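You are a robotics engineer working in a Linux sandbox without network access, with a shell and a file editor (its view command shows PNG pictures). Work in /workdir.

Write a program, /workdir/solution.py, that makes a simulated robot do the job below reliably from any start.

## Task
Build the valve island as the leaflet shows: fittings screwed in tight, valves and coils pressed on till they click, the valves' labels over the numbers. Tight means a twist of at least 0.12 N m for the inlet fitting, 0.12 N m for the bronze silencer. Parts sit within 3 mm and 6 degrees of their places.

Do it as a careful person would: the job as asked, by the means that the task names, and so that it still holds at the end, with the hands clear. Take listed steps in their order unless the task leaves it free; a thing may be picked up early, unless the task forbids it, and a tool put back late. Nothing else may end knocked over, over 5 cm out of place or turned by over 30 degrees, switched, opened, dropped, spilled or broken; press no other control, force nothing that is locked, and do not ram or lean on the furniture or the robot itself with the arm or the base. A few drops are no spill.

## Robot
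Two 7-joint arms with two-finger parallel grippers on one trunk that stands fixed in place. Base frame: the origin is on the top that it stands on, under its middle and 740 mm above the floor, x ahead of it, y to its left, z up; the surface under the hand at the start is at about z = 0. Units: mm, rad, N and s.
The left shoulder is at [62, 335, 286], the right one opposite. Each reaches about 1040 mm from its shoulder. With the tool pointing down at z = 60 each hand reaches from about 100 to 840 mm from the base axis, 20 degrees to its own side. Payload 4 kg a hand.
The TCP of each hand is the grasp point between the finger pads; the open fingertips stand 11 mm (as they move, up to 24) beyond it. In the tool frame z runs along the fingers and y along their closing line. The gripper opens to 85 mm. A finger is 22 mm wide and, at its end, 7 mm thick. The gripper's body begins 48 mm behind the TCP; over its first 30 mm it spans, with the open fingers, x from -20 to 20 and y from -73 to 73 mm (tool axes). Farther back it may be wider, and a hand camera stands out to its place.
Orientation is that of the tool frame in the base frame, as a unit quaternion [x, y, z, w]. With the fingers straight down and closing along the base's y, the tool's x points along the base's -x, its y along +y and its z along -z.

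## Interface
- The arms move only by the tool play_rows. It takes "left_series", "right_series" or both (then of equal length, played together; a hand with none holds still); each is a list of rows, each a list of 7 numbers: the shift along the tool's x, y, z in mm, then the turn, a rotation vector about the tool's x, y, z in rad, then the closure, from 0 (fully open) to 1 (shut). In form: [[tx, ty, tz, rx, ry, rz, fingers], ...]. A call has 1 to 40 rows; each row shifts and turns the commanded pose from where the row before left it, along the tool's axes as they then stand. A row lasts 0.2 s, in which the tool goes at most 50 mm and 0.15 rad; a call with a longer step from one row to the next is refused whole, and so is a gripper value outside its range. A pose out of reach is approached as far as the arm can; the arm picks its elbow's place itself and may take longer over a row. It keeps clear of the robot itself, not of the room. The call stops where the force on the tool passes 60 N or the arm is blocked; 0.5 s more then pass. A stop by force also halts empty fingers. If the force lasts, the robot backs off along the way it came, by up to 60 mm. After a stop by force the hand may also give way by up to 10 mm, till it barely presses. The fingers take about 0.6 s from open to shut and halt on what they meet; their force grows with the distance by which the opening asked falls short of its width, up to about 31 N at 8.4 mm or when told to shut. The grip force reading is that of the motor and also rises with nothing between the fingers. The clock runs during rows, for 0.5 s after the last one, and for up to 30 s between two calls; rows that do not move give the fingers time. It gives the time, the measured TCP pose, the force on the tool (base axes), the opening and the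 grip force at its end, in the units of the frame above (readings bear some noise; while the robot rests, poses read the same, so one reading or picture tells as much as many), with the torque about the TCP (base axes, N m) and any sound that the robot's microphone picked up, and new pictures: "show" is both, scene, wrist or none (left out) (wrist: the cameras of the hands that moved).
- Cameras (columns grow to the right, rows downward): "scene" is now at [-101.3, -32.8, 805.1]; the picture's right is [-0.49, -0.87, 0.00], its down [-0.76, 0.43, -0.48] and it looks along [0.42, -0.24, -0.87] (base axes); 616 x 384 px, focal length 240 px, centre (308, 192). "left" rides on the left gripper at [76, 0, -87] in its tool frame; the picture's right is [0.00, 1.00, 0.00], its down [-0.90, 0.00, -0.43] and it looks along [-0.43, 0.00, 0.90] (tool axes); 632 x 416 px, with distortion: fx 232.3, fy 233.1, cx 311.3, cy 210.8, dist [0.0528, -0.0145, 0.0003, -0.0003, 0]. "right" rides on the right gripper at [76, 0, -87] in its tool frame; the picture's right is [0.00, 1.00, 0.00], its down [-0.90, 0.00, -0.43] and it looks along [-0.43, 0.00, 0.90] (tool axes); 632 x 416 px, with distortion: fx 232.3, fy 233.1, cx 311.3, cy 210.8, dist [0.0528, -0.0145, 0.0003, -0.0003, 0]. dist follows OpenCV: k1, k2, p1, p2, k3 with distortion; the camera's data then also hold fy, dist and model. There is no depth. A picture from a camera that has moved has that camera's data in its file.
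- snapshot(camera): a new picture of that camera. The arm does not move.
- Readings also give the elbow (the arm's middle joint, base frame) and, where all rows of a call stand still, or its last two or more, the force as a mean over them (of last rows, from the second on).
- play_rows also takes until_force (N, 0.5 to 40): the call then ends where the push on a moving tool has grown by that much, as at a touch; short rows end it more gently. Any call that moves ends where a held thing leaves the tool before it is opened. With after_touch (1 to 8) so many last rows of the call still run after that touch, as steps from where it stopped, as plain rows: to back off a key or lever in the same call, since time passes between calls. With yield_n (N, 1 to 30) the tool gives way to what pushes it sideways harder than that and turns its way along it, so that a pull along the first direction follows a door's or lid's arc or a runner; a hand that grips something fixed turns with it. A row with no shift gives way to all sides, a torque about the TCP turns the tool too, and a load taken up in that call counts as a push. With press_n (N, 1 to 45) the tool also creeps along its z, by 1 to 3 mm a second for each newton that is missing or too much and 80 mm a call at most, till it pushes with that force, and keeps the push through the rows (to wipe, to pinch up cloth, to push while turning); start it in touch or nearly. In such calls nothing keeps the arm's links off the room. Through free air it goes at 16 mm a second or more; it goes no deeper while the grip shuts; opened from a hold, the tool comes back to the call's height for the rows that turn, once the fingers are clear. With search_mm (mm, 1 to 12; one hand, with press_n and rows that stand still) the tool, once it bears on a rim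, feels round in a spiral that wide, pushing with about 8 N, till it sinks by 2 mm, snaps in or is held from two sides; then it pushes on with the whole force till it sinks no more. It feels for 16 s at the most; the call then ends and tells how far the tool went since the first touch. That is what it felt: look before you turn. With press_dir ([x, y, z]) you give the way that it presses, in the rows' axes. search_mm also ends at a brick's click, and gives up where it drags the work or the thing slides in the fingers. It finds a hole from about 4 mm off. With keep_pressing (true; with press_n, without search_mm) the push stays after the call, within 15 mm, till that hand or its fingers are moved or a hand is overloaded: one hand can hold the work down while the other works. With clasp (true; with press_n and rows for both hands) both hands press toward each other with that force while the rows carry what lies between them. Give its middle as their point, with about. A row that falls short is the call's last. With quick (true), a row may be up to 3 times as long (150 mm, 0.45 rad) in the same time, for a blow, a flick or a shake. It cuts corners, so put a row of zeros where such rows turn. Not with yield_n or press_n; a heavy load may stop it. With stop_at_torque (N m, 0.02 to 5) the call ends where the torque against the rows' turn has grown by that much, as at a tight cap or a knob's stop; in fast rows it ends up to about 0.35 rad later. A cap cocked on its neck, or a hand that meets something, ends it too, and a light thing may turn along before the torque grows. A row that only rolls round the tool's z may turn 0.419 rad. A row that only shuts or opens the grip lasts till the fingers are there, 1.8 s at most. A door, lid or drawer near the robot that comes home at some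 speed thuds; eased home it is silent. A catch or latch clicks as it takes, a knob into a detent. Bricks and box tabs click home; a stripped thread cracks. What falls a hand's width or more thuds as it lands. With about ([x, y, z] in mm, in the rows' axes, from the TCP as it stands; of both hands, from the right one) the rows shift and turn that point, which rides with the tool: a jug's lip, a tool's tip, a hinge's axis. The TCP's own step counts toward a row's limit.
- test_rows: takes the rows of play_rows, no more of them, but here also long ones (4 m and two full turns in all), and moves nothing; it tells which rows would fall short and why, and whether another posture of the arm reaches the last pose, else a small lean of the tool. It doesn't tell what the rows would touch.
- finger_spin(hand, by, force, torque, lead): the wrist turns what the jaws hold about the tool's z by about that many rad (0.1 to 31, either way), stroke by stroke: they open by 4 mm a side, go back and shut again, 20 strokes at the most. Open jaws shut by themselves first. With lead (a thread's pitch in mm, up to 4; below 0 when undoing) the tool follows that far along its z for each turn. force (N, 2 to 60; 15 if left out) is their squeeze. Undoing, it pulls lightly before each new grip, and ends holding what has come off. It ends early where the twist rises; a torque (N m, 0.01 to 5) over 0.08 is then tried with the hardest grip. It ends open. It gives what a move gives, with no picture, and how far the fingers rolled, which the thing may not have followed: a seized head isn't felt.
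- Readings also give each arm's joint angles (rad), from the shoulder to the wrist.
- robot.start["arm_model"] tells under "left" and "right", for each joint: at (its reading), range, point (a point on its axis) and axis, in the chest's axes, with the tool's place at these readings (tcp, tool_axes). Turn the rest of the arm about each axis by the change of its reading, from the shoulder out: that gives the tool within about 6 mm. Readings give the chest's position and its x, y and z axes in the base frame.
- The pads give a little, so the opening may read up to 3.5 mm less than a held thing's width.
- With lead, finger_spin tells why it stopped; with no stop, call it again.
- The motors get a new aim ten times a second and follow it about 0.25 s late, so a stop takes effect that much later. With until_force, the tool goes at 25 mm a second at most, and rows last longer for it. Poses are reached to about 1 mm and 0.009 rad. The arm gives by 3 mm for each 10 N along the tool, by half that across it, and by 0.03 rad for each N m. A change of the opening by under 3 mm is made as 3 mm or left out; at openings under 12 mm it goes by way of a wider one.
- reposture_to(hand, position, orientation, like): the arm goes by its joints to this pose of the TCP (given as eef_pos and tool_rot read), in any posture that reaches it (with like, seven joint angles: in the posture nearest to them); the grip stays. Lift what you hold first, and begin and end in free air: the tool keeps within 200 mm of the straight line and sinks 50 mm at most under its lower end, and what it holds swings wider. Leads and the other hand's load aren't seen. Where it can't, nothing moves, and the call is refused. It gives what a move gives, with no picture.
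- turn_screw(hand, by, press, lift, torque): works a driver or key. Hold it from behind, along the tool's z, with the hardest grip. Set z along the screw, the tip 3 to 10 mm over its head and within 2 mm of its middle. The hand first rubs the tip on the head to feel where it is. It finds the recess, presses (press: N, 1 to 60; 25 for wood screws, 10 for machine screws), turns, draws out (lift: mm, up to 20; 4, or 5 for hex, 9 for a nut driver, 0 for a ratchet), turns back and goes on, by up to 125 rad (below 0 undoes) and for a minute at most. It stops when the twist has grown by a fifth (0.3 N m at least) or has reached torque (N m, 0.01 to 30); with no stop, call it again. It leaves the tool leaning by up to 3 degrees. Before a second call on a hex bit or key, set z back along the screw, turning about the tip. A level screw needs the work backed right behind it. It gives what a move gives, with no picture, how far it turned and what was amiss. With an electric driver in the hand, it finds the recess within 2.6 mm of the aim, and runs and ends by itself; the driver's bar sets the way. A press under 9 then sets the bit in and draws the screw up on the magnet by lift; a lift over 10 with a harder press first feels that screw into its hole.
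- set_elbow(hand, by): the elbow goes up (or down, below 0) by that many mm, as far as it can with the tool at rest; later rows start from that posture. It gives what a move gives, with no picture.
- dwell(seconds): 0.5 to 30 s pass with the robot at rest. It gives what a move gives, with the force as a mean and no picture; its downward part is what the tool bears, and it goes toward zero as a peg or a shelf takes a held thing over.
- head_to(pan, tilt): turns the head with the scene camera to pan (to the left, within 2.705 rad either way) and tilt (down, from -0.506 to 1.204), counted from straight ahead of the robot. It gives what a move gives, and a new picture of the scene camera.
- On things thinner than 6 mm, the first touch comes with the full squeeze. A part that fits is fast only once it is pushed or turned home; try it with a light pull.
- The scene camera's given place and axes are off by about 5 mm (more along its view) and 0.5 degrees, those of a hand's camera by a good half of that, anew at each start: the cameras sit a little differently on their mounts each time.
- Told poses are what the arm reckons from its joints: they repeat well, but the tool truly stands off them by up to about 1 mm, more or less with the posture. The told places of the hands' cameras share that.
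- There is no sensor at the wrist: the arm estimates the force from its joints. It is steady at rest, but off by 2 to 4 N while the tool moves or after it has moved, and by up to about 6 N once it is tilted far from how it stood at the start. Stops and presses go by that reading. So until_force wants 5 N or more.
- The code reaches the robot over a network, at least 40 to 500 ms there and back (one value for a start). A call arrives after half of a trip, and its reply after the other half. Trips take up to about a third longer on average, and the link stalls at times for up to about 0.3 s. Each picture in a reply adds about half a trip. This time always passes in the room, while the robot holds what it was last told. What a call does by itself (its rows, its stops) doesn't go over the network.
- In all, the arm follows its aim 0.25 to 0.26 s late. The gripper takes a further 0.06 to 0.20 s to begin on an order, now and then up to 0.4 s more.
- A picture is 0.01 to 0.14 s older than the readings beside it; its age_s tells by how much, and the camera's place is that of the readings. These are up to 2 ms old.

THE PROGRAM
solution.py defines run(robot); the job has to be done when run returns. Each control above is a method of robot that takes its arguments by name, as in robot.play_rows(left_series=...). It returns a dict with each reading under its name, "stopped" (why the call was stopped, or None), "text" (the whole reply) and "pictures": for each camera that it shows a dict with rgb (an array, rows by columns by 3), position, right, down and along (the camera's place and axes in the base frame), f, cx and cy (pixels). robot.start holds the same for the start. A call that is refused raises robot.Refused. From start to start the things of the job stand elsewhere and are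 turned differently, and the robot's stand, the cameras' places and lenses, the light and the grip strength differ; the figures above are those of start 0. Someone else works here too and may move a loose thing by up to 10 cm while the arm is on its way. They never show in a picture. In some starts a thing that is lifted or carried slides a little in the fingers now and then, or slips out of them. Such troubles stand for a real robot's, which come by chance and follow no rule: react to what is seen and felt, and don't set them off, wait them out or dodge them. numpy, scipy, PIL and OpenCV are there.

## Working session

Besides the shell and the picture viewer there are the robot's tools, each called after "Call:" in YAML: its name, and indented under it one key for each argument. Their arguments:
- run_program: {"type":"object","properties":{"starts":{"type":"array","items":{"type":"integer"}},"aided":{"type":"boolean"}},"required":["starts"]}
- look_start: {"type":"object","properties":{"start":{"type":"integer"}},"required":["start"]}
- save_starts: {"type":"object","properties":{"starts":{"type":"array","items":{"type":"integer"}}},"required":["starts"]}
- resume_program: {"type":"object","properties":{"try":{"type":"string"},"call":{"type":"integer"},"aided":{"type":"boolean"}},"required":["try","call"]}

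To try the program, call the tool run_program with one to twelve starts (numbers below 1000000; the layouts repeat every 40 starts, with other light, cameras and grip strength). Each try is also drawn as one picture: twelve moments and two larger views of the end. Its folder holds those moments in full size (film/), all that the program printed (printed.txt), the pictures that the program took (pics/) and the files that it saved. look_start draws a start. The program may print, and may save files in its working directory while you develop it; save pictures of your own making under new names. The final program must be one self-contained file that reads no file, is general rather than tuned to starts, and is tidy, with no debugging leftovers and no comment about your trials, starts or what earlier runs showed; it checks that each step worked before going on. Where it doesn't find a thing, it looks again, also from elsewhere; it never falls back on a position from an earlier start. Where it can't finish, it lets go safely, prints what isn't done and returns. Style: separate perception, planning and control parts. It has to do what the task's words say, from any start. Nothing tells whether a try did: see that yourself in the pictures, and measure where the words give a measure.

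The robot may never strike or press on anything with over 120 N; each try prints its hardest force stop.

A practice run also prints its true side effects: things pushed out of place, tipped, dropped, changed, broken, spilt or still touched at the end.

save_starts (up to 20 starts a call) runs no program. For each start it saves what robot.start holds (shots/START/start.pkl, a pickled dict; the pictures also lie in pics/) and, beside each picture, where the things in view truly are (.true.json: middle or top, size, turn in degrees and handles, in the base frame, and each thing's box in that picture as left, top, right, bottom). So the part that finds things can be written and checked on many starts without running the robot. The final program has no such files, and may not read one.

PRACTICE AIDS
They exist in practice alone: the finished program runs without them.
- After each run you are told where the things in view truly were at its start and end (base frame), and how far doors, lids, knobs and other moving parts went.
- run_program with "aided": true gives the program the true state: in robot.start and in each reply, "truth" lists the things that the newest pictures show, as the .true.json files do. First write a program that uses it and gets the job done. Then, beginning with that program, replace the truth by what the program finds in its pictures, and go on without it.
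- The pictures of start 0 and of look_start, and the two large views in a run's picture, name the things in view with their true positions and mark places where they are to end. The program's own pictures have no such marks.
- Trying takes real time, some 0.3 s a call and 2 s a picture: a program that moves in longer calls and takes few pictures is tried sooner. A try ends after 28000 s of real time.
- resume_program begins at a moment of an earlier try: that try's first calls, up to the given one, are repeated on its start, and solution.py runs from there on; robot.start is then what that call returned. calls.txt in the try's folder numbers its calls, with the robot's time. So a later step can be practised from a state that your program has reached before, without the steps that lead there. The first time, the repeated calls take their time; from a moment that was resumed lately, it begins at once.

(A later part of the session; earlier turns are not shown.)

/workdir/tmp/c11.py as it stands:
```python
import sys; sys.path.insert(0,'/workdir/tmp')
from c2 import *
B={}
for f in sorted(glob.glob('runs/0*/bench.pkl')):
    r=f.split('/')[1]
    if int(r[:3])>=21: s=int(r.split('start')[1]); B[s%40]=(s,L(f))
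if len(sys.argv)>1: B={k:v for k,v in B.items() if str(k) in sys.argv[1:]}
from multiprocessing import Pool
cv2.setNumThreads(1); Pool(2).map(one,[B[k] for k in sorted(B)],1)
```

```bash
cd /workdir && cat dev/p6_control.py; cat dev/z_debug.py
```

```text
# ======================================================================================
# Control
# ======================================================================================

class Setback(Exception):
    """A step did not go as planned; the job goes on from what is then seen."""


class Refusal(Setback):
    """The robot refused a call and did not move."""


class Stuck(Exception):
    """The job cannot be finished."""


class Rig:
    """The robot's controls, with its newest readings and the poses last asked of its hands."""

    def __init__(self, robot):
        self.robot, self.state, self.sounds = robot, robot.start, []
        chest = pose(np.array(self.state["chest axes"]).T, self.state["chest position"])
        self.arms = {hand: Arm(self.state["arm_model"][hand], chest) for hand in HANDS}
        self.aims = {hand: self.tool(hand) for hand in HANDS}
        self.closures = dict.fromkeys(HANDS, 0.0)

    def tool(self, hand):
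        return pose(Rotation.from_quat(self.state[hand + "_tool_rot"]).as_matrix(), self.state[hand + "_eef_pos"])

    def height(self, hand):
        return self.state[hand + "_eef_pos"][2]

    def joints(self, hand):
        return np.array(self.state[hand + "_joint angles"])

    def width(self, hand):
        return float(np.clip(self.state[hand + "_width"], 0, FULL_OPENING))

    def holds(self, hand):
        return self.width(hand) > 4 and self.closures[hand] == 1

    def clicked(self):
        return any(word in str(sound) for sound in self.sounds for word in ("snap", "click"))

    def call(self, control, **arguments):
        try:
            reply = getattr(self.robot, control)(**arguments)
        except self.robot.Refused as refusal:
            raise Refusal(f"{control} was refused: {refusal}") from None
        self.state = {**self.state, "stopped": None, **reply}
        self.sounds += [reply["heard"]] if "heard" in reply else []
        return reply

    def picture(self, camera):
        return self.call("snapshot", camera=camera)["pictures"][camera]

    def turn_head(self, pan):
        return self.call("head_to", pan=pan, tilt=self.state["head pan, tilt"][1])["pictures"]["scene"]

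    def arrive(self, hand, goal):
        """Notes where the hand is now aimed; returns whether that is the goal."""
        tool = self.tool(hand)
        there = not self.state["stopped"] and distance(tool, goal) < 5 and angle_between(tool, goal) < 0.04
        self.aims[hand] = goal if there else tool
        return there

    def slide(self, hand, goal, step=40.0, **options):
        """Moves the tool straight towards a pose, by that many mm a row; returns whether it got there."""
        start = self.aims[hand]
        count = int(max(distance(start, goal) / step, angle_between(start, goal) / 0.12)) + 1
        way = [blend(start, goal, k / count) for k in range(count + 1)]
        rows = [[*(inverse(a) @ b)[:3, 3].tolist(), *rotation_between(a, b).tolist(), self.closures[hand]]
                for a, b in zip(way, way[1:])]
        for first in range(0, count, 40):
            self.call("play_rows", **{hand + "_series": rows[first:first + 40]}, **options)
            if not self.arrive(hand, way[min(first + 40, count)]):
                return False
        return True

    def glide(self, hand, goal, step=40.0, **options):
        """Moves the tool straight to a pose, with a second go if it fell short and nothing stopped it."""
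        for _ in range(2):
            if self.slide(hand, goal, step, **options):
                return
            if self.state["stopped"]:
                break
        raise Setback(f"the {hand} hand fell short: {self.state['stopped'] or 'out of reach'}")

    def feel(self, hand, goal, step=4.0):
        """Moves gently towards a pose until the hand bears on something; returns how far it fell short."""
        for _ in range(4):
            before = self.tool(hand)
            if self.slide(hand, goal, step, until_force=7) or distance(self.tool(hand), before) < 1.5:
                break
        return distance(self.tool(hand), goal)

    def stay(self, hand, count=1, **options):
        return self.call("play_rows", **{hand + "_series": [[0.0] * 6 + [self.closures[hand]]] * count}, **options)

    def grip(self, hand, opening):
        closure = 1 - min(opening / FULL_OPENING, 1.0)
        if closure != self.closures[hand]:
            self.closures[hand] = closure
            self.stay(hand)

    def swing(self, hand, start, goal, tool, insist):
        """Goes from posture to posture by the joints, in halves where the robot won't go in one.

        If it is to insist, it feels its way through short stretches that the robot refuses.
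        """
        tools = self.arms[hand].forward(np.linspace(start, goal, 13))[0]
        way, end = tools[:, :3, 3], tools[-1] if tool is None else tool
        stray = np.linalg.norm(way - np.linspace(way[0], way[-1], 13), axis=1).max()
        if stray < 130 and way[:, 2].min() > min(way[0, 2], way[-1, 2]) - 25:
            try:
                return self.reposture(hand, goal, end)
            except Refusal:
                if sweep(start, goal) < 1 and not insist:
                    raise
        if sweep(start, goal) < 0.35:
            return self.glide(hand, end, 5, until_force=15)
        self.swing(hand, start, (start + goal) / 2, None, insist)
        self.swing(hand, (start + goal) / 2, goal, tool, insist)

    def reposture(self, hand, goal, tool):
        self.call("reposture_to", hand=hand, position=tool[:3, 3].tolist(),
                  orientation=Rotation.from_matrix(tool[:3, :3]).as_quat().tolist(), like=goal.tolist())
        if not self.arrive(hand, tool) or np.abs(self.joints(hand) - goal)[[3, 5]].max() > 0.5:
            raise Setback(f"the {hand} arm did not reach its posture: {self.state['stopped']}")

    def follow(self, hand, route, tool, insist):
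        """Takes a hand along a route that ends at that tool pose."""
        rise, postures, drop = route
        if rise:
            self.glide(hand, raised(self.aims[hand], rise))
        for k in range(1, len(postures)):
            end = raised(tool, drop) if k == len(postures) - 1 else None
            self.swing(hand, postures[k - 1], postures[k], end, insist)
        if drop:
            self.glide(hand, tool, 25)

    def probe(self, hand):
        """Feels round for the hole under the held thing and pushes it in lightly; returns whether it felt one."""
        reply = self.stay(hand, 6, press_n=10, press_dir=(-self.aims[hand][2, :3]).tolist(), search_mm=4)
        self.aims[hand] = self.tool(hand)
        return "sank" in (reply["stopped"] or "")

    def press(self, hand, pushes):
        """Pushes straight down until something clicks, then eases off; returns whether it clicked.

        Each push is a force and a level offset to which the hand strains meanwhile.
        """
        axes, strained = self.aims[hand][:3, :3], np.zeros(3)

        def push(force, offset):
            count = int(np.ceil(np.linalg.norm(offset - strained) / 0.75))
            steps = [(offset - strained) @ axes / max(count, 1)] * count + [np.zeros(3)] * max(2, 6 - count)
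            rows = [[*step.tolist(), 0.0, 0.0, 0.0, self.closures[hand]] for step in steps]
            self.call("play_rows", **{hand + "_series": rows}, press_n=force, press_dir=(-axes[2]).tolist())
            return offset

        for force, offset in pushes:
            strained = push(force, offset)
            if self.clicked() or self.state["stopped"]:
                break
        push(3, np.zeros(3))
        self.aims[hand] = self.tool(hand)
        return self.clicked()

    def screw(self, hand, angle, torque, pitch):
        """Turns the held thing along its thread by up to that angle, for as long as the fingers get on.

        Returns how far they turned and whether the torque was reached.
        """
        way, turned = float(np.sign(angle)), 0.0
        while True:
            reply = self.call("finger_spin", hand=hand, by=way * min(abs(angle) - turned, 31), force=25,
                              torque=torque, lead=way * pitch)
            self.aims[hand], self.closures[hand] = self.tool(hand), 1 - self.width(hand) / FULL_OPENING
            rolled, is_tight = abs(reply.get("fingers rolled", 0)), "torque asked for" in (reply["stopped"] or "")
            turned += rolled
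            if is_tight or rolled < 1 or turned > abs(angle) - 1:
                return turned, is_tight




# ---- development only ----
import pickle, time, os
np.set_printoptions(precision=1,suppress=True,linewidth=200)
_START=int(os.getcwd().split('start')[-1]) if 'start' in os.getcwd() else 0
_LOG=open('log.txt','w',buffering=1); _N=[0]; _JOB=[None]; _print=print
def log(*a): _print(*a,file=_LOG)
def print(*a):
    log('>>',*a)
    if str(a[0]).startswith(('Gave','The valve island')): _print(' '.join(map(str,a))[:110])
def _pp(T): return '%s z%s x%.0f'%(T[:3,3],np.round(T[:3,2],2).tolist(),bearing(T[:3,0])/DEG)
_call=Rig.call
def call(self,control,**k):
    h=k.get('hand') or k.get('camera') or ('left' if 'left_series' in k else 'right')
    try: r=_call(self,control,**k)
    except Refusal as e:
        log('  REFUSED',h,str(e)[:200],self.state[h+'_eef_pos'],self.joints(h).round(2).tolist(),np.round(k.get('position',0)).tolist(),np.round(k.get('like',0),2).tolist()); raise
    _N[0]+=1
    ex={a:b for a,b in r.items() if not a.startswith(('right joints','left joints','left_','right_','chest','head','time','text','stopped','pictures','truth','hardest','stops so'))}
    opt={a:b for a,b in k.items() if a in('until_force','press_n','search_mm','torque')}
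    if control not in('snapshot','head_to') and h in HANDS: log(' ',_N[0],'%.0f'%r['time'],control[:4],h[0],np.array(r[h+'_eef_pos']),'w',r[h+'_width'],'F',r[h+'_contact_force'],*([opt] if opt else []),*([r['stopped'][:130]] if r['stopped'] else []),*([ex] if ex else []),*([r[h+'_joint angles'][6]] if control=='finger_spin' else []))
    return r
Rig.call=call
def _dump(b): return dict(manifold=b.manifold,rack=b.rack,ceiling=b.ceiling.astype(np.uint16),bare=b.bare,seen=b.seen,sharp=b.sharpness.astype(np.float16),
        parts=[(p.kind.name,p.pose,p.seat and p.seat.name,p.hand,p.label,p.scale) for p in b.parts],merits=[p.merit for p in b.parts],grasp=b.held() and tuple(b.held().grasp))
_hv=Scout.hand_view
def hand_view(self,hand):
    v,tool=_hv(self,hand); st=self.rig.state; pic=dict(st['pictures'][hand]); pic['rgb']=cv2.imencode('.png',np.ascontiguousarray(pic['rgb'][...,:3]))[1]
    pickle.dump(dict(pic=pic,hand=hand,tool=tool,camera=v.camera,mat=v.known_mat,width=self.rig.width(hand),joints={h:self.rig.joints(h) for h in HANDS},truth=st.get('truth'),**_dump(self.bench)),open('v%04d.pkl'%_N[0],'wb'))
    log(' ',_N[0],'view',hand[0],v.eye,'cpu %.0f'%time.process_time())
    return v,tool
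Scout.hand_view=hand_view
def _wrap(cls,name,before=None,after=None):
    f=getattr(cls,name)
    def g(*a,**k):
        if before: before(*a,**k)
        r=f(*a,**k)
        if after: after(r,*a,**k)
        return r
    setattr(cls,name,g)
_wrap(Fitter,'take',lambda j,p,t: log('TAKE',p.kind.name,_pp(p.pose),t.hand,'tool',_pp(grasp_frame(p.kind,p.pose)@t.grasp.tool),'w',t.grasp.width,t.grasp.gap,'->','seat' if t.seat else rest_of(t.place),t.place[:3,3],'label %.1f'%p.label,'cpu %.0f'%time.process_time()))
_wrap(Fitter,'put',lambda j,p,pl,s: log('PUT',p.kind.name,_pp(pl),'tool',_pp(pl@p.grasp.tool),s and s.name))
_wrap(Bench,'discover',after=lambda r,b,v,d: (r or d) and log('    found',[(p.kind.name,rest_of(p.pose)[0],p.middle[:2].round().tolist(),round(float(p.merit),2)) for p in r],'doubted',[(p.kind.name,p.middle[:2].round().tolist()) for p in d]))
_wrap(Bench,'forget',lambda b,p: log('    forget',p.kind.name,p.middle))
_wrap(Fitter,'exact_place',after=lambda r,j,v,t: log('    place off',r[:3,3]-t.place[:3,3]))
_wrap(Scout,'survey',after=lambda r,s: (pickle.dump(_dump(s.bench),open('bench.pkl','wb')),log('SURVEY missing',[k.name for k in s.bench.missing()],'rack',s.bench.rack is not None,'t',s.rig.state['time'])))
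_lih=locate_in_hand
def locate_in_hand(view,kind,tool,grasp):
    T=_lih(view,kind,tool,grasp); held=inverse(grasp.tool); H=inverse(tool)@T; m=kind.shape.middle; v=copy(view); v.robot,v.things=[(finger_outline(grasp.width),tool)],[]; s=Sighting(v,kind,T)
    log('    in hand',carry(H,m)-carry(held,m),'tip %.0f'%(np.arcsin(np.cross(held[:3,2],H[:3,2])[1])/DEG),'paint %.2f edge %.2f share %.2f'%(s.paint,s.edge,s.share)); return T
_wrap(Bench,'discover_fallen',after=lambda r,b,v,k,c: log('    FALLEN',k.name,c,[(_pp(p.pose),round(float(p.merit),2)) for p in b.loose(k) if p.middle[2]>16+10*(k.family=='valve')]))
_wrap(Planner,'gets_hemmed_in',after=lambda r,P,p: r and log('    HEMMED',p.kind.name,p.middle))
_wrap(Scout,'search_near',lambda s,k: log('SEARCH',k.name))
if _START//1000==6:
    _rng=np.random.default_rng(_START); _dropped=set(); _put=Fitter.put
    def put(self,part,place,seat):
        if seat and seat.name not in _dropped and (part.kind is not COIL or _rng.random()<0.7):
            _dropped.add(seat.name); h=part.hand; d=_rng.normal(size=3)*(15,15,0)+(0,0,_rng.uniform(0,30))
            self.rig.glide(h,shift(*d)@self.rig.aims[h]); log('FORCED DROP',seat.name,d); self.rig.grip(h,45); self.rig.stay(h,8); self.rig.grip(h,0); self.check_hold(part)
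        return _put(self,part,place,seat)
    Fitter.put=put
_wrap(Job,'__init__',after=lambda r,j,robot: _JOB.__setitem__(0,j))
_run=run
def run(robot):
    try: _run(robot)
    finally: log('END cpu %.0f'%time.process_time())
if _START//1000==1: SEATS[:]=[SEATS[k] for k in (3,4,9,10,11)]
if _START//1000==2: SEATS[:]=[SEATS[k] for k in (1,)]
if _START//1000==3 or _START//500==13: SEATS[:]=SEATS[3:]
if _START//1000==4: SEATS[:]=[]
if _START//500==12: SEATS[:]=SEATS[:7]
if _START//1000==6:
    _fill=Job.fill; ATTEMPTS=9
    def fill(self,seat):
        if seat.kind is COIL and not any(p.seat and p.kind.stems and abs(p.seat.place[1,3]-seat.place[1,3])<1 for p in self.bench.parts): return
        try: _fill(self,seat)
        except Stuck as e: print('Gave up',seat.name,e)
    Job.fill=fill
    def search(self,kind):
        self.search_near(kind)
        if not self.bench.loose(kind): raise Stuck('not found')
    Scout.search=search


_si=Fitter.screw_in; _sc=Rig.screw
def _tw(rig,h,tag):
    r=rig.call('play_rows',**{h+'_series':[[0]*6+[rig.closures[h]]]*2},show='both'); c=rig.tool(h)[:3,3]
    log('TWIST',tag,r[h+'_moment'][2],r[h+'_grip_force'],'roll %.3f'%bearing(rig.tool(h)[:3,0]),[(t['name'][:6],t['yaw']) for t in r.get('truth',[]) if np.hypot(*(t['centre']-c)[:2])<8],r.get('heard'))
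def screw_in(self,part,seat):
    ok=_si(self,part,seat); _tw(self.rig,part.hand,'after'); return ok
def screw(self,h,*a):
    r=_sc(self,h,*a); _tw(self,h,'before'); return r
Fitter.screw_in=screw_in; Rig.screw=screw
```

```bash
cd /workdir && cat dev/p7_job.py
```

```text
# ======================================================================================
# The job
# ======================================================================================

class Pilot:
    """Gets the arms about, one at a time."""

    def __init__(self, rig, bench):
        self.rig, self.bench, self.busy = rig, bench, None

    def planner(self):
        return Planner(self.rig.arms, self.bench, {hand: self.rig.joints(hand) for hand in HANDS}, self.busy)

    def drive(self, trip):
        """Makes a trip, with more room or by feel if the robot refuses the way, and with less room if there is none."""
        for margin, insist in ((MARGIN, False), (50, False), (MARGIN, True), (LEAST_MARGIN, True)):
            route = self.planner().route(trip, margin)
            if route:
                with suppress(Refusal):
                    return self.rig.follow(trip.hand, route, trip.tool, insist)
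        raise Setback(f"no way was found for the {trip.hand} arm")

    def park(self, hand):
        self.drive(self.planner().parking(hand))

    def travel(self, trip):
        if self.busy not in (None, trip.hand):
            self.park(self.busy)
        self.busy = trip.hand
        self.drive(trip)


class Scout:
    """Takes pictures where they are wanted and keeps the bench up to date."""

    def __init__(self, rig, bench, pilot):
        self.rig, self.bench, self.pilot, self.scene_mat = rig, bench, pilot, None
        self.cameras = {hand: HandCamera() for hand in HANDS}
        for hand in HANDS:
            self.cameras[hand].learn(rig.state["pictures"][hand], rig.width(hand))

    def robot_outline(self, looking=None):
        """The robot's shapes, but for the hand that is looking."""
        return self.bench.robot_body + [link for hand, arm in self.rig.arms.items() for link
                                        in arm.outline(self.rig.joints(hand), 12)[:3 if hand == looking else None]]

    def scene_view(self, picture):
        view = View(picture, told_camera(picture), self.robot_outline(), self.bench.things(), self.scene_mat)
        self.scene_mat = view.mat
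        self.bench.carve(view)
        return view

    def glance(self):
        """Sees from the head whether anything big has been moved."""
        self.scene_view(self.rig.picture("scene"))

    def hand_view(self, hand):
        """A new picture from a hand, and that hand's pose as it was taken."""
        picture, camera, width = self.rig.picture(hand), self.cameras[hand], self.rig.width(hand)
        camera.learn(picture, width)
        tool = told_camera(picture) @ inverse(HAND_CAMERA)
        tool[:3, 3] = self.rig.tool(hand)[:3, 3]
        robot = [(hand_outline(round(width)), tool)] + self.robot_outline(hand)
        view = View(picture, tool @ camera.place, robot, self.bench.things(), camera.mat)
        camera.mat = view.mat
        return view, tool

    def view_after(self, trip):
        if not trip:
            raise Setback("no place was found to look from")
        self.pilot.travel(trip)
        self.rig.grip(trip.hand, FULL_OPENING)
        return self.hand_view(trip.hand)[0]

    def look(self, target, far, **wishes):
        return self.view_after(self.pilot.planner().look(target, far, **wishes))

    def find_manifold(self):
        """Clears the head's view, finds the manifold roughly from there and exactly from a hand."""
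        bench = self.bench
        self.scene_view(self.rig.state["pictures"]["scene"])
        for hand in HANDS:
            self.pilot.park(hand)
        self.pilot.busy = "right"
        for pan in (self.rig.state["head pan, tilt"][0], 0.0, 0.6, -0.6):
            rough, score = find_block(self.scene_view(self.rig.turn_head(pan)), MANIFOLD, (300, 0), 550)
            if score < 0.4:
                continue
            bench.manifold, target, sides = rough, carry(rough, DECK * Z), []
            self.scene_view(self.rig.turn_head(bearing(target + 300 * X)))
            for _ in range(3):
                view = self.look(target, 250, shun=sides)
                sides.append(unit(view.eye - target))
                fitted, support = fit_block(view, MANIFOLD, find_block(view, MANIFOLD, target, 30)[0])
                if support > 0.45:
                    bench.manifold = fitted
                    return bench.absorb(view)
            bench.manifold = None
        raise Setback("the manifold was not found")

    def scan(self, area, far, done):
        """Looks at an area of the bench, from the manifold outward, until done or all of it is seen."""
        bench, wanted, failures = self.bench, far / 182, 0
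        nearness = np.exp(-np.linalg.norm(CELLS - bench.manifold[:3, 3], axis=-1) / 250)
        for _ in range(30):
            unseen = np.float32(area() & (bench.sharpness > wanted))
            if done() or unseen.sum() < 4 or failures > 5:
                return
            worth = cv2.GaussianBlur(unseen, (0, 0), 0.025 * far) * unseen * nearness
            target = CELLS[np.unravel_index(worth.argmax(), MAP_SIZE)]
            try:
                bench.absorb(self.look(target + 10 * Z, far))
            except Setback:
                failures += 1
            bench.sharpness[around(target, 50) & (bench.sharpness > wanted)] = wanted

    def survey(self):
        """Looks wherever something unknown lies, until the rack and all the parts are known."""
        bench = self.bench

        def done():
            return bench.rack is not None and not bench.missing() and not bench.unsure()

        for area, far in ((bench.sighted_strays, 300), (bench.sighted_strays, 200), (bench.unexplained, 300)):
            self.scan(area, far, done)

    def search_near(self, kind):
        """Looks for a missing part where something unknown lies, then on the island and the rack."""
        bench, missing = self.bench, self.bench.missing().count(kind)

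        def found():
            return bench.missing().count(kind) < max(missing, 1)

        for area in (bench.sighted_strays, bench.unexplained):
            self.scan(area, 300, found)
        halves = [carry(bench.manifold, (0, y, DECK + 15)) for y in (-85, 85)]
        for place in halves + [hole[:3, 3] for hole in bench.rack_places()[1:2]]:
            with suppress(Setback):
                views = []
                while len(views) < 2 and not found():
                    views.append(self.look(place, 220, shun=[unit(view.eye - place) for view in views]))
                    bench.absorb(views[-1])
                if not found():
                    bench.discover_fallen(views, kind, place)

    def search(self, kind):
        """Looks everywhere, and more than once, until a loose part of a kind is known."""
        bench = self.bench
        for _ in range(2):
            self.search_near(kind)
            for area, far in ((bench.strays, 200), (bench.searched_area, 300), (bench.searched_area, 200)):
                self.scan(area, far, lambda: bench.loose(kind))
            if bench.loose(kind):
                return
            bench.sharpness[:] = np.inf
            self.glance()
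        raise Stuck(f"no {kind.name} was found")

    def read_label(self, part):
        """Looks at whichever end of a valve is easier to see."""
        planner = self.pilot.planner()
        trips = [planner.look(carry(part.pose, (41 * end, 0, 17)), 170, facing=end * part.pose[:3, 0])
                 for end in (-1, 1)]
        part.label_looks += 1
        self.bench.absorb(self.view_after(min(filter(None, trips), default=None,
                                              key=lambda trip: planner.effort(trip.hand, trip.posture))))


ENTRY = {"valve": PIN_HEIGHT, "coil": STEM_TOP - VALVE_TOP, "fitting": THREAD}
PRESS_FORCES = {"valve": (27, 34), "coil": (18, 27, 35)}
STRAINS = {"valve": [(0, 0), (0, 4), (0, -4), (0, 8), (0, -8), (6, 0), (-6, 0)], "coil": [(0, 0)]}
TORQUE, PITCH = 0.2, 1.5
LEAST_TURN, MOST_TURN, FINAL_TURN = 12.0, 36.0, 0.15
PAD_GIVE = 3.5
ATTEMPTS = 24


class Fitter:
    """Takes parts, carries them, and puts them down or fastens them.

    screwed tells for each port how far its fitting has been turned since it was set there.
    """

    def __init__(self, rig, bench, pilot, scout):
        self.rig, self.bench, self.pilot, self.scout = rig, bench, pilot, scout
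        self.screwed = Counter()

    def check_hold(self, part):
        if not self.rig.holds(part.hand):
            raise Setback(f"the {part.kind.name} has left the fingers")
        if self.rig.width(part.hand) < part.grasp.width - PAD_GIVE:
            part.grasp = narrowed(part, self.rig.width(part.hand))

    def take(self, part, transfer):
        """Grips a part after a last look at it."""
        hand, grasp, rig, bench = transfer.hand, transfer.grasp, self.rig, self.bench
        planned, opening = grasp_frame(part.kind, part.pose) @ grasp.tool, grasp.width + grasp.gap
        rig.grip(hand, opening)
        self.pilot.travel(Trip(hand, planned @ shift(z=-HOVER), transfer.pick_postures[1], hand_points(opening), None))
        part.scale = np.inf
        if part not in bench.absorb(self.scout.hand_view(hand)[0]):
            bench.forget(part)
            raise Setback(f"the {part.kind.name} is not where it was")
        frame = grasp_frame(part.kind, part.pose)
        tool = frame @ grasp.tool
        if (distance(tool, planned) > 15 or angle_between(tool, planned) > 0.3
                or not self.pilot.planner().admits(part, hand, grasp, frame, transfer.pick_postures, grasp.gap)):
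            raise Setback(f"the {part.kind.name} wants another grasp")
        rig.glide(hand, tool @ shift(z=-48))
        if rig.feel(hand, tool) > 3:
            raise Setback(f"the fingers met something by the {part.kind.name}")
        rig.grip(hand, 0)
        if abs(rig.width(hand) - grasp.width) > PAD_GIVE:
            bench.forget(part)
            raise Setback(f"the fingers missed the {part.kind.name}")
        offset = carry(inverse(tool), rig.tool(hand)[:3, 3]) * (1, 0, 1)
        part.hand, part.grasp = hand, grasp._replace(tool=grasp.tool @ shift(*offset))

    def lift(self, part):
        self.bench.lift(part)
        self.rig.glide(part.hand, raised(self.rig.aims[part.hand], HOVER), 20)

    def deliver(self, part, stages):
        """Carries the held part as far through the stages as can be, and puts it there."""
        hand, kind = part.hand, part.kind
        for _ in range(4):
            transfer = self.pilot.planner().delivery(part, stages)
            if not transfer:
                break
            self.pilot.travel(Trip(hand, raised(transfer.place @ part.grasp.tool, HOVER), transfer.put_postures[2],
                                   load_points(kind, part.grasp), part))
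            self.check_hold(part)
            part.pose = self.rig.tool(hand) @ inverse(part.grasp.tool)
            view, tool = self.scout.hand_view(hand)
            part.pose = locate_in_hand(view, kind, tool, part.grasp)
            turned = part.read_label(view)
            part.grasp = regrasped(part, tool)
            self.bench.absorb(view)
            transfer = transfer._replace(grasp=part.grasp)
            if not turned and (part.grasp.fits or not transfer.seat) and self.pilot.planner().has_room(part, transfer):
                return self.put(part, self.exact_place(view, transfer), transfer.seat)
        raise Setback(f"no place was found for the {kind.name}")

    def exact_place(self, view, transfer):
        bench = self.bench
        if transfer.seat:
            return locate_seat(view, bench, MANIFOLD) @ inverse(bench.manifold) @ transfer.place
        if in_rack(transfer.place):
            return locate_seat(view, bench, RACK) @ inverse(bench.rack) @ transfer.place
        return transfer.place

    def put(self, part, place, seat):
        if seat:
            self.screwed[seat.name] = 0
        self.set_down(part, place, ENTRY[part.kind.family] if seat or in_rack(place) else 0.0)
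        self.leave(part, place, seat)

    def set_down(self, part, place, entry):
        """Lowers the held part until it bears on something; entry is how far it has to go into or over a mate."""
        hand, rig, tool = part.hand, self.rig, place @ part.grasp.tool
        rig.glide(hand, raised(tool, HOVER - 12))
        rig.glide(hand, raised(tool, entry + 14), 15)
        rig.sounds.clear()
        if rig.feel(hand, raised(tool, -2)) < 1.2:
            rig.feel(hand, raised(tool, -8), 1.5)
        self.check_hold(part)
        home, allowance = (place @ part.grasp.tool)[2, 3], entry + 9
        if entry and part.kind.family != "valve":
            is_in = rig.height(hand) - home < (2 if in_rack(place) else entry - 2.5) or rig.probe(hand)
            allowance = entry + (1 if is_in else -1.5)
        if rig.height(hand) - home > allowance:
            raise Setback(f"the {part.kind.name} did not get down to its place")

    def leave(self, part, place, seat):
        """Fastens the held part if it is at its seat, lets go and looks."""
        hand, kind = part.hand, part.kind
        if seat and (self.screw_in(part, seat) if kind.family == "fitting" else self.press_on(part)):
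            part.seat, place = seat, self.bench.manifold @ seat.place
        self.let_go(part, place)
        is_there = part in self.bench.absorb(self.scout.hand_view(hand)[0])
        if seat and not part.seat:
            raise Setback(f"the {kind.name} is not tight yet")
        if not seat and not is_there:
            raise Setback(f"the {kind.name} does not sit as it was put")

    def press_on(self, part):
        """Presses the held part home, straining to and fro if need be, until it clicks."""
        family = part.kind.family
        pushes = product(PRESS_FORCES[family], [self.bench.manifold[:3, :2] @ strain for strain in STRAINS[family]])
        if not self.rig.press(part.hand, pushes):
            raise Setback(f"the {part.kind.name} did not click")
        return True

    def screw_in(self, part, seat):
        """Centres the hand on the fitting that it holds in its port and turns it; returns whether it is tight.

        A fitting that is tight too soon is cocked, and is screwed out again. The arm only
        estimates the twist, so a tight one is turned a little further.
        """
        hand, rig, tool = part.hand, self.rig, self.rig.tool(part.hand)
        rig.grip(hand, HEXAGON_WIDTH + NARROW_GAP)
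        rig.glide(hand, screwing_pose(tool, tool @ inverse(part.grasp.tool)), 4)
        turned, is_tight = rig.screw(hand, MOST_TURN, TORQUE, PITCH)
        self.screwed[seat.name] += turned
        if is_tight and self.screwed[seat.name] < LEAST_TURN:
            rig.screw(hand, -self.screwed.pop(seat.name) - 7, 2 * TORQUE, PITCH)
            return False
        if is_tight:
            rig.grip(hand, 0)
            rig.slide(hand, rig.aims[hand] @ turn(Z, FINAL_TURN))
        return is_tight

    def let_go(self, part, place):
        hand, rig = part.hand, self.rig
        rig.grip(hand, max(rig.width(hand), part.grasp.width + NARROW_GAP))
        part.hand, part.pose, part.scale = None, place, np.inf
        rig.glide(hand, rig.aims[hand] @ shift(z=-HOVER), 22)

    def recover(self):
        """After a setback: lifts a held part, or else gets the hand clear and looks."""
        rig, hand, part = self.rig, self.pilot.busy, self.bench.held()
        if part and rig.holds(hand):
            rig.slide(hand, raised(rig.aims[hand], max(130 - rig.height(hand), 0)), 20)
            if not rig.state["stopped"]:
                return
        if part:
            part.hand, part.pose = None, rig.tool(hand)
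            self.bench.forget(part)
        if rig.closures[hand] == 1:
            rig.grip(hand, rig.width(hand) + WIDE_GAP)
        if rig.height(hand) < 100:
            rig.slide(hand, rig.aims[hand] @ shift(z=-50), 20)
        self.bench.absorb(self.scout.hand_view(hand)[0])

    def put_away(self):
        """Sets a part that is still held down on the bench, or failing that on what is under it."""
        part = self.bench.held()
        if part:
            with suppress(Setback):
                self.deliver(part, self.pilot.planner().stages(part, None))
        if part and part.hand:
            self.rig.feel(part.hand, raised(self.rig.aims[part.hand], -self.rig.height(part.hand)))
            self.let_go(part, self.rig.tool(part.hand) @ inverse(part.grasp.tool))


class Job:
    """Looks, plans and moves in turn until every seat has its part."""

    def __init__(self, robot):
        self.rig = Rig(robot)
        self.bench = Bench([(MAST, np.eye(4))] + [(COLUMN, shift(*arm.foot)) for arm in self.rig.arms.values()])
        self.pilot = Pilot(self.rig, self.bench)
        self.scout = Scout(self.rig, self.bench, self.pilot)
        self.fitter = Fitter(self.rig, self.bench, self.pilot, self.scout)

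    def move(self, errand):
        part, stages, transfer = errand
        try:
            self.fitter.take(part, transfer)
            if in_port(part, transfer) and part.failures.total() % 3 < 2:
                return self.fitter.leave(part, part.pose, transfer.seat)
            self.fitter.lift(part)
            self.fitter.deliver(part, stages)
        except Setback:
            part.failures[transfer.hand, id(transfer.grasp)] += 1
            raise

    def advance(self, seat):
        """Brings a part a step nearer to a seat, or makes room for that."""
        bench, held = self.bench, self.bench.held()
        if held:
            held.failures["delivery"] += 1
            again = held.kind is seat.kind and held.failures["delivery"] % 2
            return self.fitter.deliver(held, self.pilot.planner().stages(held, seat if again else None))
        self.scout.glance()
        if not bench.loose(seat.kind):
            self.scout.search(seat.kind)
        while bench.lost:
            self.scout.search_near(bench.lost.pop())
        planner = self.pilot.planner()
        errand = planner.precaution(seat)
        if errand:
            return self.move(errand)
        parts = planner.candidates(seat, self.rig.tool(self.pilot.busy))
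        for part in parts:
            stages = planner.stages(part, seat)
            transfer = planner.transfer(part, stages)
            if transfer and transfer.seat and part.label < 0.9 and part.label_looks < 2:
                return self.scout.read_label(part)
            if transfer:
                return self.move(Errand(part, stages, transfer))
        errand = first_of(map(planner.clearing, parts))
        if errand:
            return self.move(errand)
        for part in parts[:1]:
            bench.absorb(self.scout.look(part.middle, 200))
        raise Setback(f"no {seat.kind.name} can be brought to its seat")

    def fill(self, seat):
        for _ in range(ATTEMPTS):
            try:
                self.advance(seat)
            except Setback as setback:
                print("Setback:", setback)
                with suppress(Setback):
                    self.fitter.recover()
            if self.bench.is_filled(seat):
                return print(f"The {seat.name} is fitted.")
        raise Stuck(f"too many setbacks with the {seat.name}")

    def build(self):
        self.scout.find_manifold()
        self.scout.survey()
        for seat in SEATS:
            self.fill(seat)

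    def finish(self):
        """Leaves the hands empty and clear of the work."""
        with suppress(Setback):
            self.fitter.put_away()
        with suppress(Setback):
            self.pilot.park(self.pilot.busy or "right")


def run(robot):
    job = Job(robot)
    try:
        job.build()
    except (Setback, Stuck) as reason:
        print("Gave up:", reason)
    job.finish()
    undone = [seat.name for seat in SEATS if not job.bench.is_filled(seat)]
    print("Not done: " + ", ".join(undone) if undone else "The valve island is built.")
```

```bash
cd /workdir && sleep 420; cat tmp/c11.out | cut -c1-200; pgrep -f c11.py | wc -l
```

```text
160 cpu 21 way 91 i:Rr45R s:Rr32*R s:Rl28Rr42R3 r:Ru35R15 w:Ru35R15 b:LlLu35L y:Llw26Lu35L g:Lu35R15 o:Lu35R15 c:R30 c:R15 c:R15 c:R15 c:R30 c:R15 c:R15 c:R15 c:R15
121 cpu 29 way 93 i:RlRr25*R s:Lr32L s:Ll17w44Lr32L r:Lu45L15 w:Ll45w26Lu25*L15 b:Lu65*L15 y:Lu35L g:Ll25Lu35L15 o:Llw26Lu35L15 c:L c:Lu15*L15 c:L15 c:L c:L c:L c:L c:L15 c:L15
6002 cpu 25 way 81 i:Rr45R s:Rl28Lr52L s:Rl7Rr32*L r:Ru35R w:Rlw26Lu35L15 b:Lu25*L y:Lu35L15 g:Lu25L15 o:Llw26Lu35L c:L c:L c:L c:L15 c:L c:L c:L c:R15 c:R15
123 cpu 29 way 108 i:Rr25R s:Rl28Lr32L s:Lr42L r:Lu45L15 w:Ll25w26Ru25R b:Rl25w26Ru35R y:Rlw26Lu45L15 g:LlLu35L15 o:Rl25w26Ru35R c:R c:R c:R c:R c:R15 c:R c:R c:R30 c:R15
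124 cpu 17 way 76 s:Lr32L w:Lu45L15 b:Ru35R15 y:Ll25w26Lu45L15 g:Ll25w26Lu25*L15 o:Ll*w26Lu25*L15 c:L15 c:R c:R15 c:R c:R15 c:L15 c:R30 c:R30 c:R15
125 cpu 23 way 89 i:Lr25R s:Rr32*w17R s:Rl17w44Ru32*R r:Rl25w26Ru25R w:Ru45R b:Lu35*L15 y:Llw26Lu25L g:Lu35L o:Lu25L c:L15 c:L15 c:L c:L c:L15 c:L c:L15 c:R15 c:L15
126 cpu 20 way 73 i:Rr55R s:Rr32R s:Rr32R r:STUCK[198.0, 445.0, 10.0] w:Rl25w26Lu35*L15 b:Lu25*L y:Lu45*L g:Lu45L o:Lu45*L c:L15 c:L15 c:L15 c:L15 c:L15 c:L c:L c:L15 c:L15
48 cpu 17 way 74 s:Lr32L tight s:Ll5w12Lr32*L r:Lu25L w:Llw26Lu35*L15 b:Lu35L y:Lu25L g:Lu35L o:Ru35R15 c:R15 c:R c:R c:R c:R15 c:R15 c:R15 c:R15 c:R30
127 cpu 24 way 93 i:Ru25L s:Rl7Rr62R s:Rr32*w17R r:Rl12Ru45R15 w:Ru25*R15 b:Rlw26Ru35R15 y:Rl25w26Lu25*R15 tight g:Ll25w26Lu25*R15 o:Rl45w26Ru35R15 c:R15 c:R15 c:R15 c:R15 c:R15 c:R15 c:R15 c:R15 c:R3
49 cpu 24 way 94 i:RlRr45R s:Rr32R3 s:Ru32L r:Lu25*L15 w:Llw26Lu35L b:Lu25L15 y:Llw26Lu25L g:Rlw26Ru35R15 o:Lu65*L c:L c:L c:L15 c:L15 c:L15 c:R30 c:R15 c:R15 c:R15
50 cpu 23 way 93 i:Rr45R s:Rl7Rr62R s:Lr42L r:Ll25w26Lu35L w:Rl25w26Ru35R b:Ru35R y:Rlw26Ru25*R g:Ru35R o:Ru45R15 c:L c:L c:L c:L c:L c:L30 c:L15 c:L30 c:R30
51 cpu 21 way 70 i:Rr35R s:R s:Rr42R r:Ru25R15 w:Ru45R15 b:Rl25w26Lu25L15 y:Ll12Lu35L15 g:Ru35R15 o:Lu25L c:L15 c:L15 c:L15 c:L c:L15 c:L c:L c:L c:L15
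132 cpu 23 way 79 i:Rr45R s:Rl48Rr62R s:Rl7Ru42L r:Lu35L15 w:Lu45*L15 b:Lu45L15 y:Ll25w26Lu45L15 g:Ll25w26Lu45L15 o:Lu35R15 c:R15 c:R15 c:R15 c:R15 c:R15 c:L c:L c:L30 c:L30
133 cpu 22 way 82 i:Rr25R s:Rr62R s:Rl45w44Rr32L r:Lu35L15 w:Lu35L15 b:LlLu35L15 y:Ll12Lu35L15 g:Ll45w26Ru45R o:Rl25w26Ru25R15 c:R c:R15 c:R15 c:R c:R c:R15 c:L c:L15 c:L15
134 cpu 29 way 113 i:Rl35Rr25R s:Rr32L s:Ll7Lr32*L r:Ll25w26Ru25R w:Rlw26Ru35R b:Ru35R y:Lu35L15 g:Ru25R15 o:Rl25w26Lu25*L15 c:Lu15*L c:Ru15*R c:L c:L c:L c:L c:L15 c:L30 c:R15
135 cpu 27 way 79 i:Rr25*w19R s:Rr62R s:Rl31w44Rr42R r:Ru45R w:Rl25w26Ru35R b:Rl25w26Lu45L y:Lu35*L15 g:Llw26Ru45R o:Lu25L c:L c:L15 c:L c:L c:L c:L c:L c:L c:L15
5016 cpu 28 way 91 i:Rr45R s:Rr62R3 s:Rl7Ru32L r:Lu25L15 w:Lu35L b:Ll45w26Lu35L y:Lu35L15 g:Ll25w26Ru35R15 o:Rlw26Ru35R15 c:L c:L c:L c:L c:L c:L15 c:L15 c:R15 c:R30
57 cpu 23 way 86 i:Lr35R s:Rr32R s:Lr52L r:Lu35L15 w:Lu35L15 b:Llw26Lu25L y:Ll*w26Ru35R g:Ru35R15 o:Rl25w26Ru35R15 c:R c:R c:R c:R15 c:R15 c:L c:L15 c:L15 c:L15
58 cpu 40 way 101 i:RlLr35R s:Rl28*Lr42L s:Rr32R r:Ru45R15 w:Ll25*w26Lu35L15 b:Llw26Ru45R15 y:Ru35R15 g:Rl25w26Lu35L o:Llw26Lu25L c:L15 c:L15 c:L15 c:L c:L15 c:L15 c:R c:R15 c:R30
59 cpu 38 way 92 i:Rl35Lr45R s:Lr32L s:Ll7Lr42L r:Llw26Lu25L30 w:Lu35L15 b:Ll45w26Lu45L15 y:Lu35L g:Ll45w26Ru45R15 o:Lu35L c:L15 c:L15 c:L15 c:L15 c:L15 c:L15 c:L c:L c:L
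60 cpu 24 way 74 i:Rl35Rr45R s:Rr32R s:Rr32R r:Ru45R15 w:Lu45L15 b:Ru35*R15 y:Lu25L15 g:Lu55L15 o:Lu25L c:L15 c:L15 c:R c:R c:R15 c:R c:R15 c:R c:R
101 cpu 28 way 99 i:Rr45R s:Rr32L s:Lr62*L r:Ru35R tight w:Rlw26Ru25*R b:Ru25R15 y:Ru45R15 g:Ll25*w26Lu45L15 o:Ru35R15 c:Lu15*L c:L c:L c:L15 c:L c:L30 c:L c:L c:R15
62 cpu 29 way 92 i:Rr35R s:Rl7*w44Rr32L s:Lr32w17L r:Lu35R w:Lu45R b:Ru35L15 y:Lu35R g:RlRu25R o:Lu35L15 c:L c:L c:L15 c:L15 c:L c:L c:L c:L15 c:L30
6503 cpu 30 way 92 i:Rr35R s:Rr62R s:Rl7Rr42R r:Ru35R w:Ru35R b:Rlw26Lu25*L y:Lu25L15 g:Ll25w26Lu25L15 o:Rlw26Ru35R c:Ru15*R c:R c:R15 c:R15 c:R15 c:R30 c:R15 c:R c:R15
64 cpu 21 way 83 i:Rr35R s:Rl17*w44Rr32R s:Rr32*R r:Ru45R w:Rl25w26Ru25R b:RlRu25R y:Ru35R g:Lu25L o:Lu35L c:L15 c:L15 c:L c:L c:L15 c:L15 c:L c:L15 c:L15
6506 cpu 23 way 74 i:Rr45R s:Rr42R s:Ll7Lr32L r:Ll25w26Ru35R15 b:Ru35R15 y:Ru45R15 g:Lu25L15 o:Lu45L c:L15 c:L30 c:L30 c:L15 c:L15 c:L30 c:L c:L15 c:L15
65 cpu 39 way 97 tight i:Rl35Ru25*R s:Rl28*Rr52R3 s:Ru32L r:Lu25R w:Rlw26Ru25R b:Rl25w26Ru25R15 y:Rlw26Ru25R15 g:Lu25L15 o:Lu25L15 c:Lu15*L c:L c:L c:L c:L15 c:L30 c:L15 c:R15 c:R15
68 cpu 24 way 90 i:Rl35Lr45R s:Rr32R s:Rl7Rr32*R r:Ru35R15 w:Lu35L15 b:Lu45*L15 y:Ru35R15 g:Lu25L15 o:Ru35R15 c:R c:R c:R c:R15 c:R15 c:L15 c:L c:L c:L15
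107 cpu 31 way 105 i:Rr35*R s:Ll28Rr32R s:Rl7Rr32L r:Llw26Lu35*L15 w:Ru25R b:Lu35L15 y:Rl25w26Ru45R g:Lu35L15 o:Lu45L15 c:L c:Ru45R c:R15 c:R15 c:R30 c:R15 c:R15 c:L15 c:L15
5029 cpu 31 way 106 i:Rr25R s:Rl17w44Rr32R s:Rl7Rr32R r:Lu25R w:Rlw26Ru25R b:Lu35L15 y:Ll25w26Ru25*R g:Rlw26Lu35R o:Lu55L c:L15 c:L15 c:L15 c:L c:L15 c:L c:L c:L30 c:L15
110 cpu 31 way 86 i:Rr25R s:Ru32*R s:Ru32*R r:Ru35R15 w:Ll25w26Lu45*L15 b:Ru35R y:Ru25*R g:Rl25w26Ru45R15 o:Lu25*L c:L15 c:L30 c:L15 c:L15 c:L15 c:L15 c:L c:L c:L15
3
```

```bash
cd /workdir && cat tmp/c2.py; cat tmp/k4.py; cat tmp/k6.py; ls -d runs/*start126 runs/*start46; grep -n "red valve" runs/032_start126/log.txt | cut -c1-250
```

```text
import sys; sys.path.insert(0,'/workdir/tmp')
from ds import *
def simulate(s,d,verbose=False):
    arms=arms_of(s); b=bench_of(d,arms); J={h:a.parked(np.zeros(7)) for h,a in arms.items()}; busy='right'; out=[]; t0=time.process_time(); way=0
    def go(trip):
        nonlocal busy,way
        P=Planner(arms,b,dict(J),busy)
        if busy!=trip.hand:
            t=P.parking(busy); r=P.route(t)
            if not r: out.append('NOPARK')
            J[busy]=t.posture; busy=trip.hand; P=Planner(arms,b,dict(J),busy)
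        r=P.route(trip) or (out.append('tight'),P.route(trip,3))[1]
        if not r: out.append('NOROUTE')
        else: way+=sum(sweep(x,y) for x,y in zip(r.postures,r.postures[1:])); 
        if r and verbose: print('   route',r.rise,len(r.postures),r.drop,trip.posture)
        J[busy]=trip.posture
    for seat in SEATS:
        if not b.loose(seat.kind): continue
        o=seat.kind.name[0]+':'
        for k in range(6):
            P=Planner(arms,b,dict(J),busy); tool=arms[busy].forward(J[busy])[0][0]; tr=None
            parts=sorted(b.loose(seat.kind),key=lambda p:(rest_of(p.pose)!='upright',distance(p.pose,tool)))
            for part in parts:
                stages=P.stages(part,seat); tr=P.transfer(part,stages)
                if tr: break
            if not tr:
                e=next(filter(None,map(P.clearing,parts)),None)
                if not e: o+='STUCK%s'%parts[0].middle.round().tolist(); break
                part,stages,tr=e; o+='[clear %s]'%part.kind.name
            g=tr.grasp; T=grasp_frame(part.kind,part.pose)@g.tool
            if verbose: print(part.kind.name,part.middle,tr.hand,'z',T[:3,2],'->',tr.place[:3,3],rest_of(tr.place),'cost %.1f'%tr.cost)
            go(Trip(tr.hand,T@shift(z=-HOVER),tr.pick_postures[1],hand_points(g.width+g.gap),None)); J[busy]=tr.pick_postures[2]
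            part.hand,part.grasp=tr.hand,g; b.lift(part); b.bare|=footprint([(part.kind.shape,part.pose)],2)
            t2=Planner(arms,b,dict(J),busy).delivery(part,stages)
            if not t2: o+='NODELIVERY'; t2=tr
            go(Trip(t2.hand,raised(t2.place@g.tool,HOVER),t2.put_postures[2],load_points(part.kind,g),part)); J[busy]=t2.put_postures[1]
            part.hand,part.pose,part.seat=None,t2.place,t2.seat
            o+=tr.hand[0].upper()+('' if t2.seat else 'r' if in_rack(t2.place) else rest_of(t2.place)[0])+('%d'%round(np.arccos(-T[2,2])/DEG) if T[2,2]>-.999 else '')+('*' if g.gap<10 else '')+('w%d'%g.width if g.width not in (9,20,22,23) else '')
            if t2.seat: break
        out.append(o)
    return '%d cpu %.0f way %.0f '%(s,time.process_time()-t0,way)+' '.join(out)
def one(a): r=simulate(*a); print(r,flush=True)
if __name__=='__main__':
    from multiprocessing import Pool
    cv2.setNumThreads(1); B=L('tmp/benches.pkl')
    if len(sys.argv)>1: print(simulate(int(sys.argv[1]),B[int(sys.argv[1])],True))
    else: Pool(2).map(one,list(B.items()),1)
import sys; sys.path.insert(0,'tmp')
from ds import *
run=sys.argv[1]; arms=arms_of(int(run.split('start')[1]))
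d=V(f'{run}/v{int(sys.argv[2]):04d}.pkl'); b=bench_of(d,arms); kind=KIND[sys.argv[3]]
P=Planner(arms,b,d['joints'],d['hand'])
part=b.loose(kind)[0]; seat=[s for s in SEATS if s.kind is kind and not b.is_filled(s)][0]
stages=P.stages(part,seat)
print([ (bool(s.seat),len(s.places),rest_of(s.places[0])) for s in stages])
for k,s in enumerate(stages):
    t=time.time(); o=P.offers(part,part.pose,s); print(k,len(o),[(round(x.cost,1),x.hand,x.grasp.gap,(grasp_frame(kind,part.pose)@x.grasp.tool)[:3,2].round(2).tolist()) for x in o])
    print('   transfers',sum(1 for _ in islice(P.transfers(part,o,s),50)),P.cheapest(part,o,stages[:k+1]) is not None,time.time()-t)
H=draw_heights(b.obstacles(),b.things()+b.robot_body)
im=mapimg(H,5)
for spot,_ in P.spots(part,0): cv2.circle(im,(int((1100-spot[1])/2),int((1000-spot[0])/2)),4,(255,255,255),-1)
cv2.imwrite('tmp/o.png',im)
import sys; sys.path.insert(0,'tmp')
from ds import *
run=sys.argv[1]; arms=arms_of(int(run.split('start')[1])); ims=[]
for n in sys.argv[2:]:
    d=V(f'{run}/v{int(n):04d}.pkl'); b=bench_of(d,arms)
    im=mapimg(draw_heights(b.obstacles(),b.things()+b.robot_body),4)[60:460,150:750].copy()
    t=d['tool'][:3,3]; cv2.circle(im,(int((1100-t[1])*.4)-150,int((1000-t[0])*.4)-60),5,(255,255,255),-1); cv2.putText(im,n,(5,390),0,0.7,(255,255,255),2)
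    ims.append(np.hstack([im,cv2.resize(gam(d['pic']['rgb'][...,::-1],.7),(608,400))]))
cv2.imwrite('tmp/o.png',np.vstack(ims))
runs/032_start126
18:    found [('white valve', 'l', [356.0, 476.0], 0.67), ('red valve', 'l', [198.0, 445.0], 0.58)] doubted []
193:TAKE red valve [180.4 431.7  10. ] z[0.79, 0.62, 0.0] x-52 right tool [196.3 432.6  29.4] z[-0.26, 0.33, -0.91] x-52 w 26 16 -> lying [310.3 366.5  10. ] label 1.0 cpu 53
205:PUT red valve [310.3 366.5  10. ] z[0.87, 0.5, 0.0] x-60 tool [326.2 365.2  29.7] z[-0.21, 0.37, -0.91] x-60 None
212:TAKE red valve [311.1 366.9  10. ] z[0.87, 0.5, 0.0] x-60 left tool [341.9 414.7  28.4] z[-0.5, -0.29, -0.82] x30 w 9 16 -> upright [ 305. -305.    0.] label 2.5 cpu 59
232:PUT red valve [ 305. -305.    0.] z[0.0, 0.0, 1.0] x150 tool [ 336.6 -302.5   49.9] z[-0.41, -0.71, -0.57] x-120 None
239:TAKE red valve [ 304.1 -304.3    0. ] z[0.0, 0.0, 1.0] x150 left tool [ 298.9 -301.3   38.3] z[0.22, -0.13, -0.97] x150 w 20 16 -> seat [265.3 165.9  30. ] label 1.5 cpu 65
252:PUT red valve [263.9 164.9  30. ] z[0.0, 0.0, 1.0] x-0 tool [271.8 165.   69.1] z[-0.26, 0.0, -0.97] x-0 red valve at station 1
262:>> The red valve at station 1 is fitted.ls: cannot access 'runs/*start46': No such file or directory
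```

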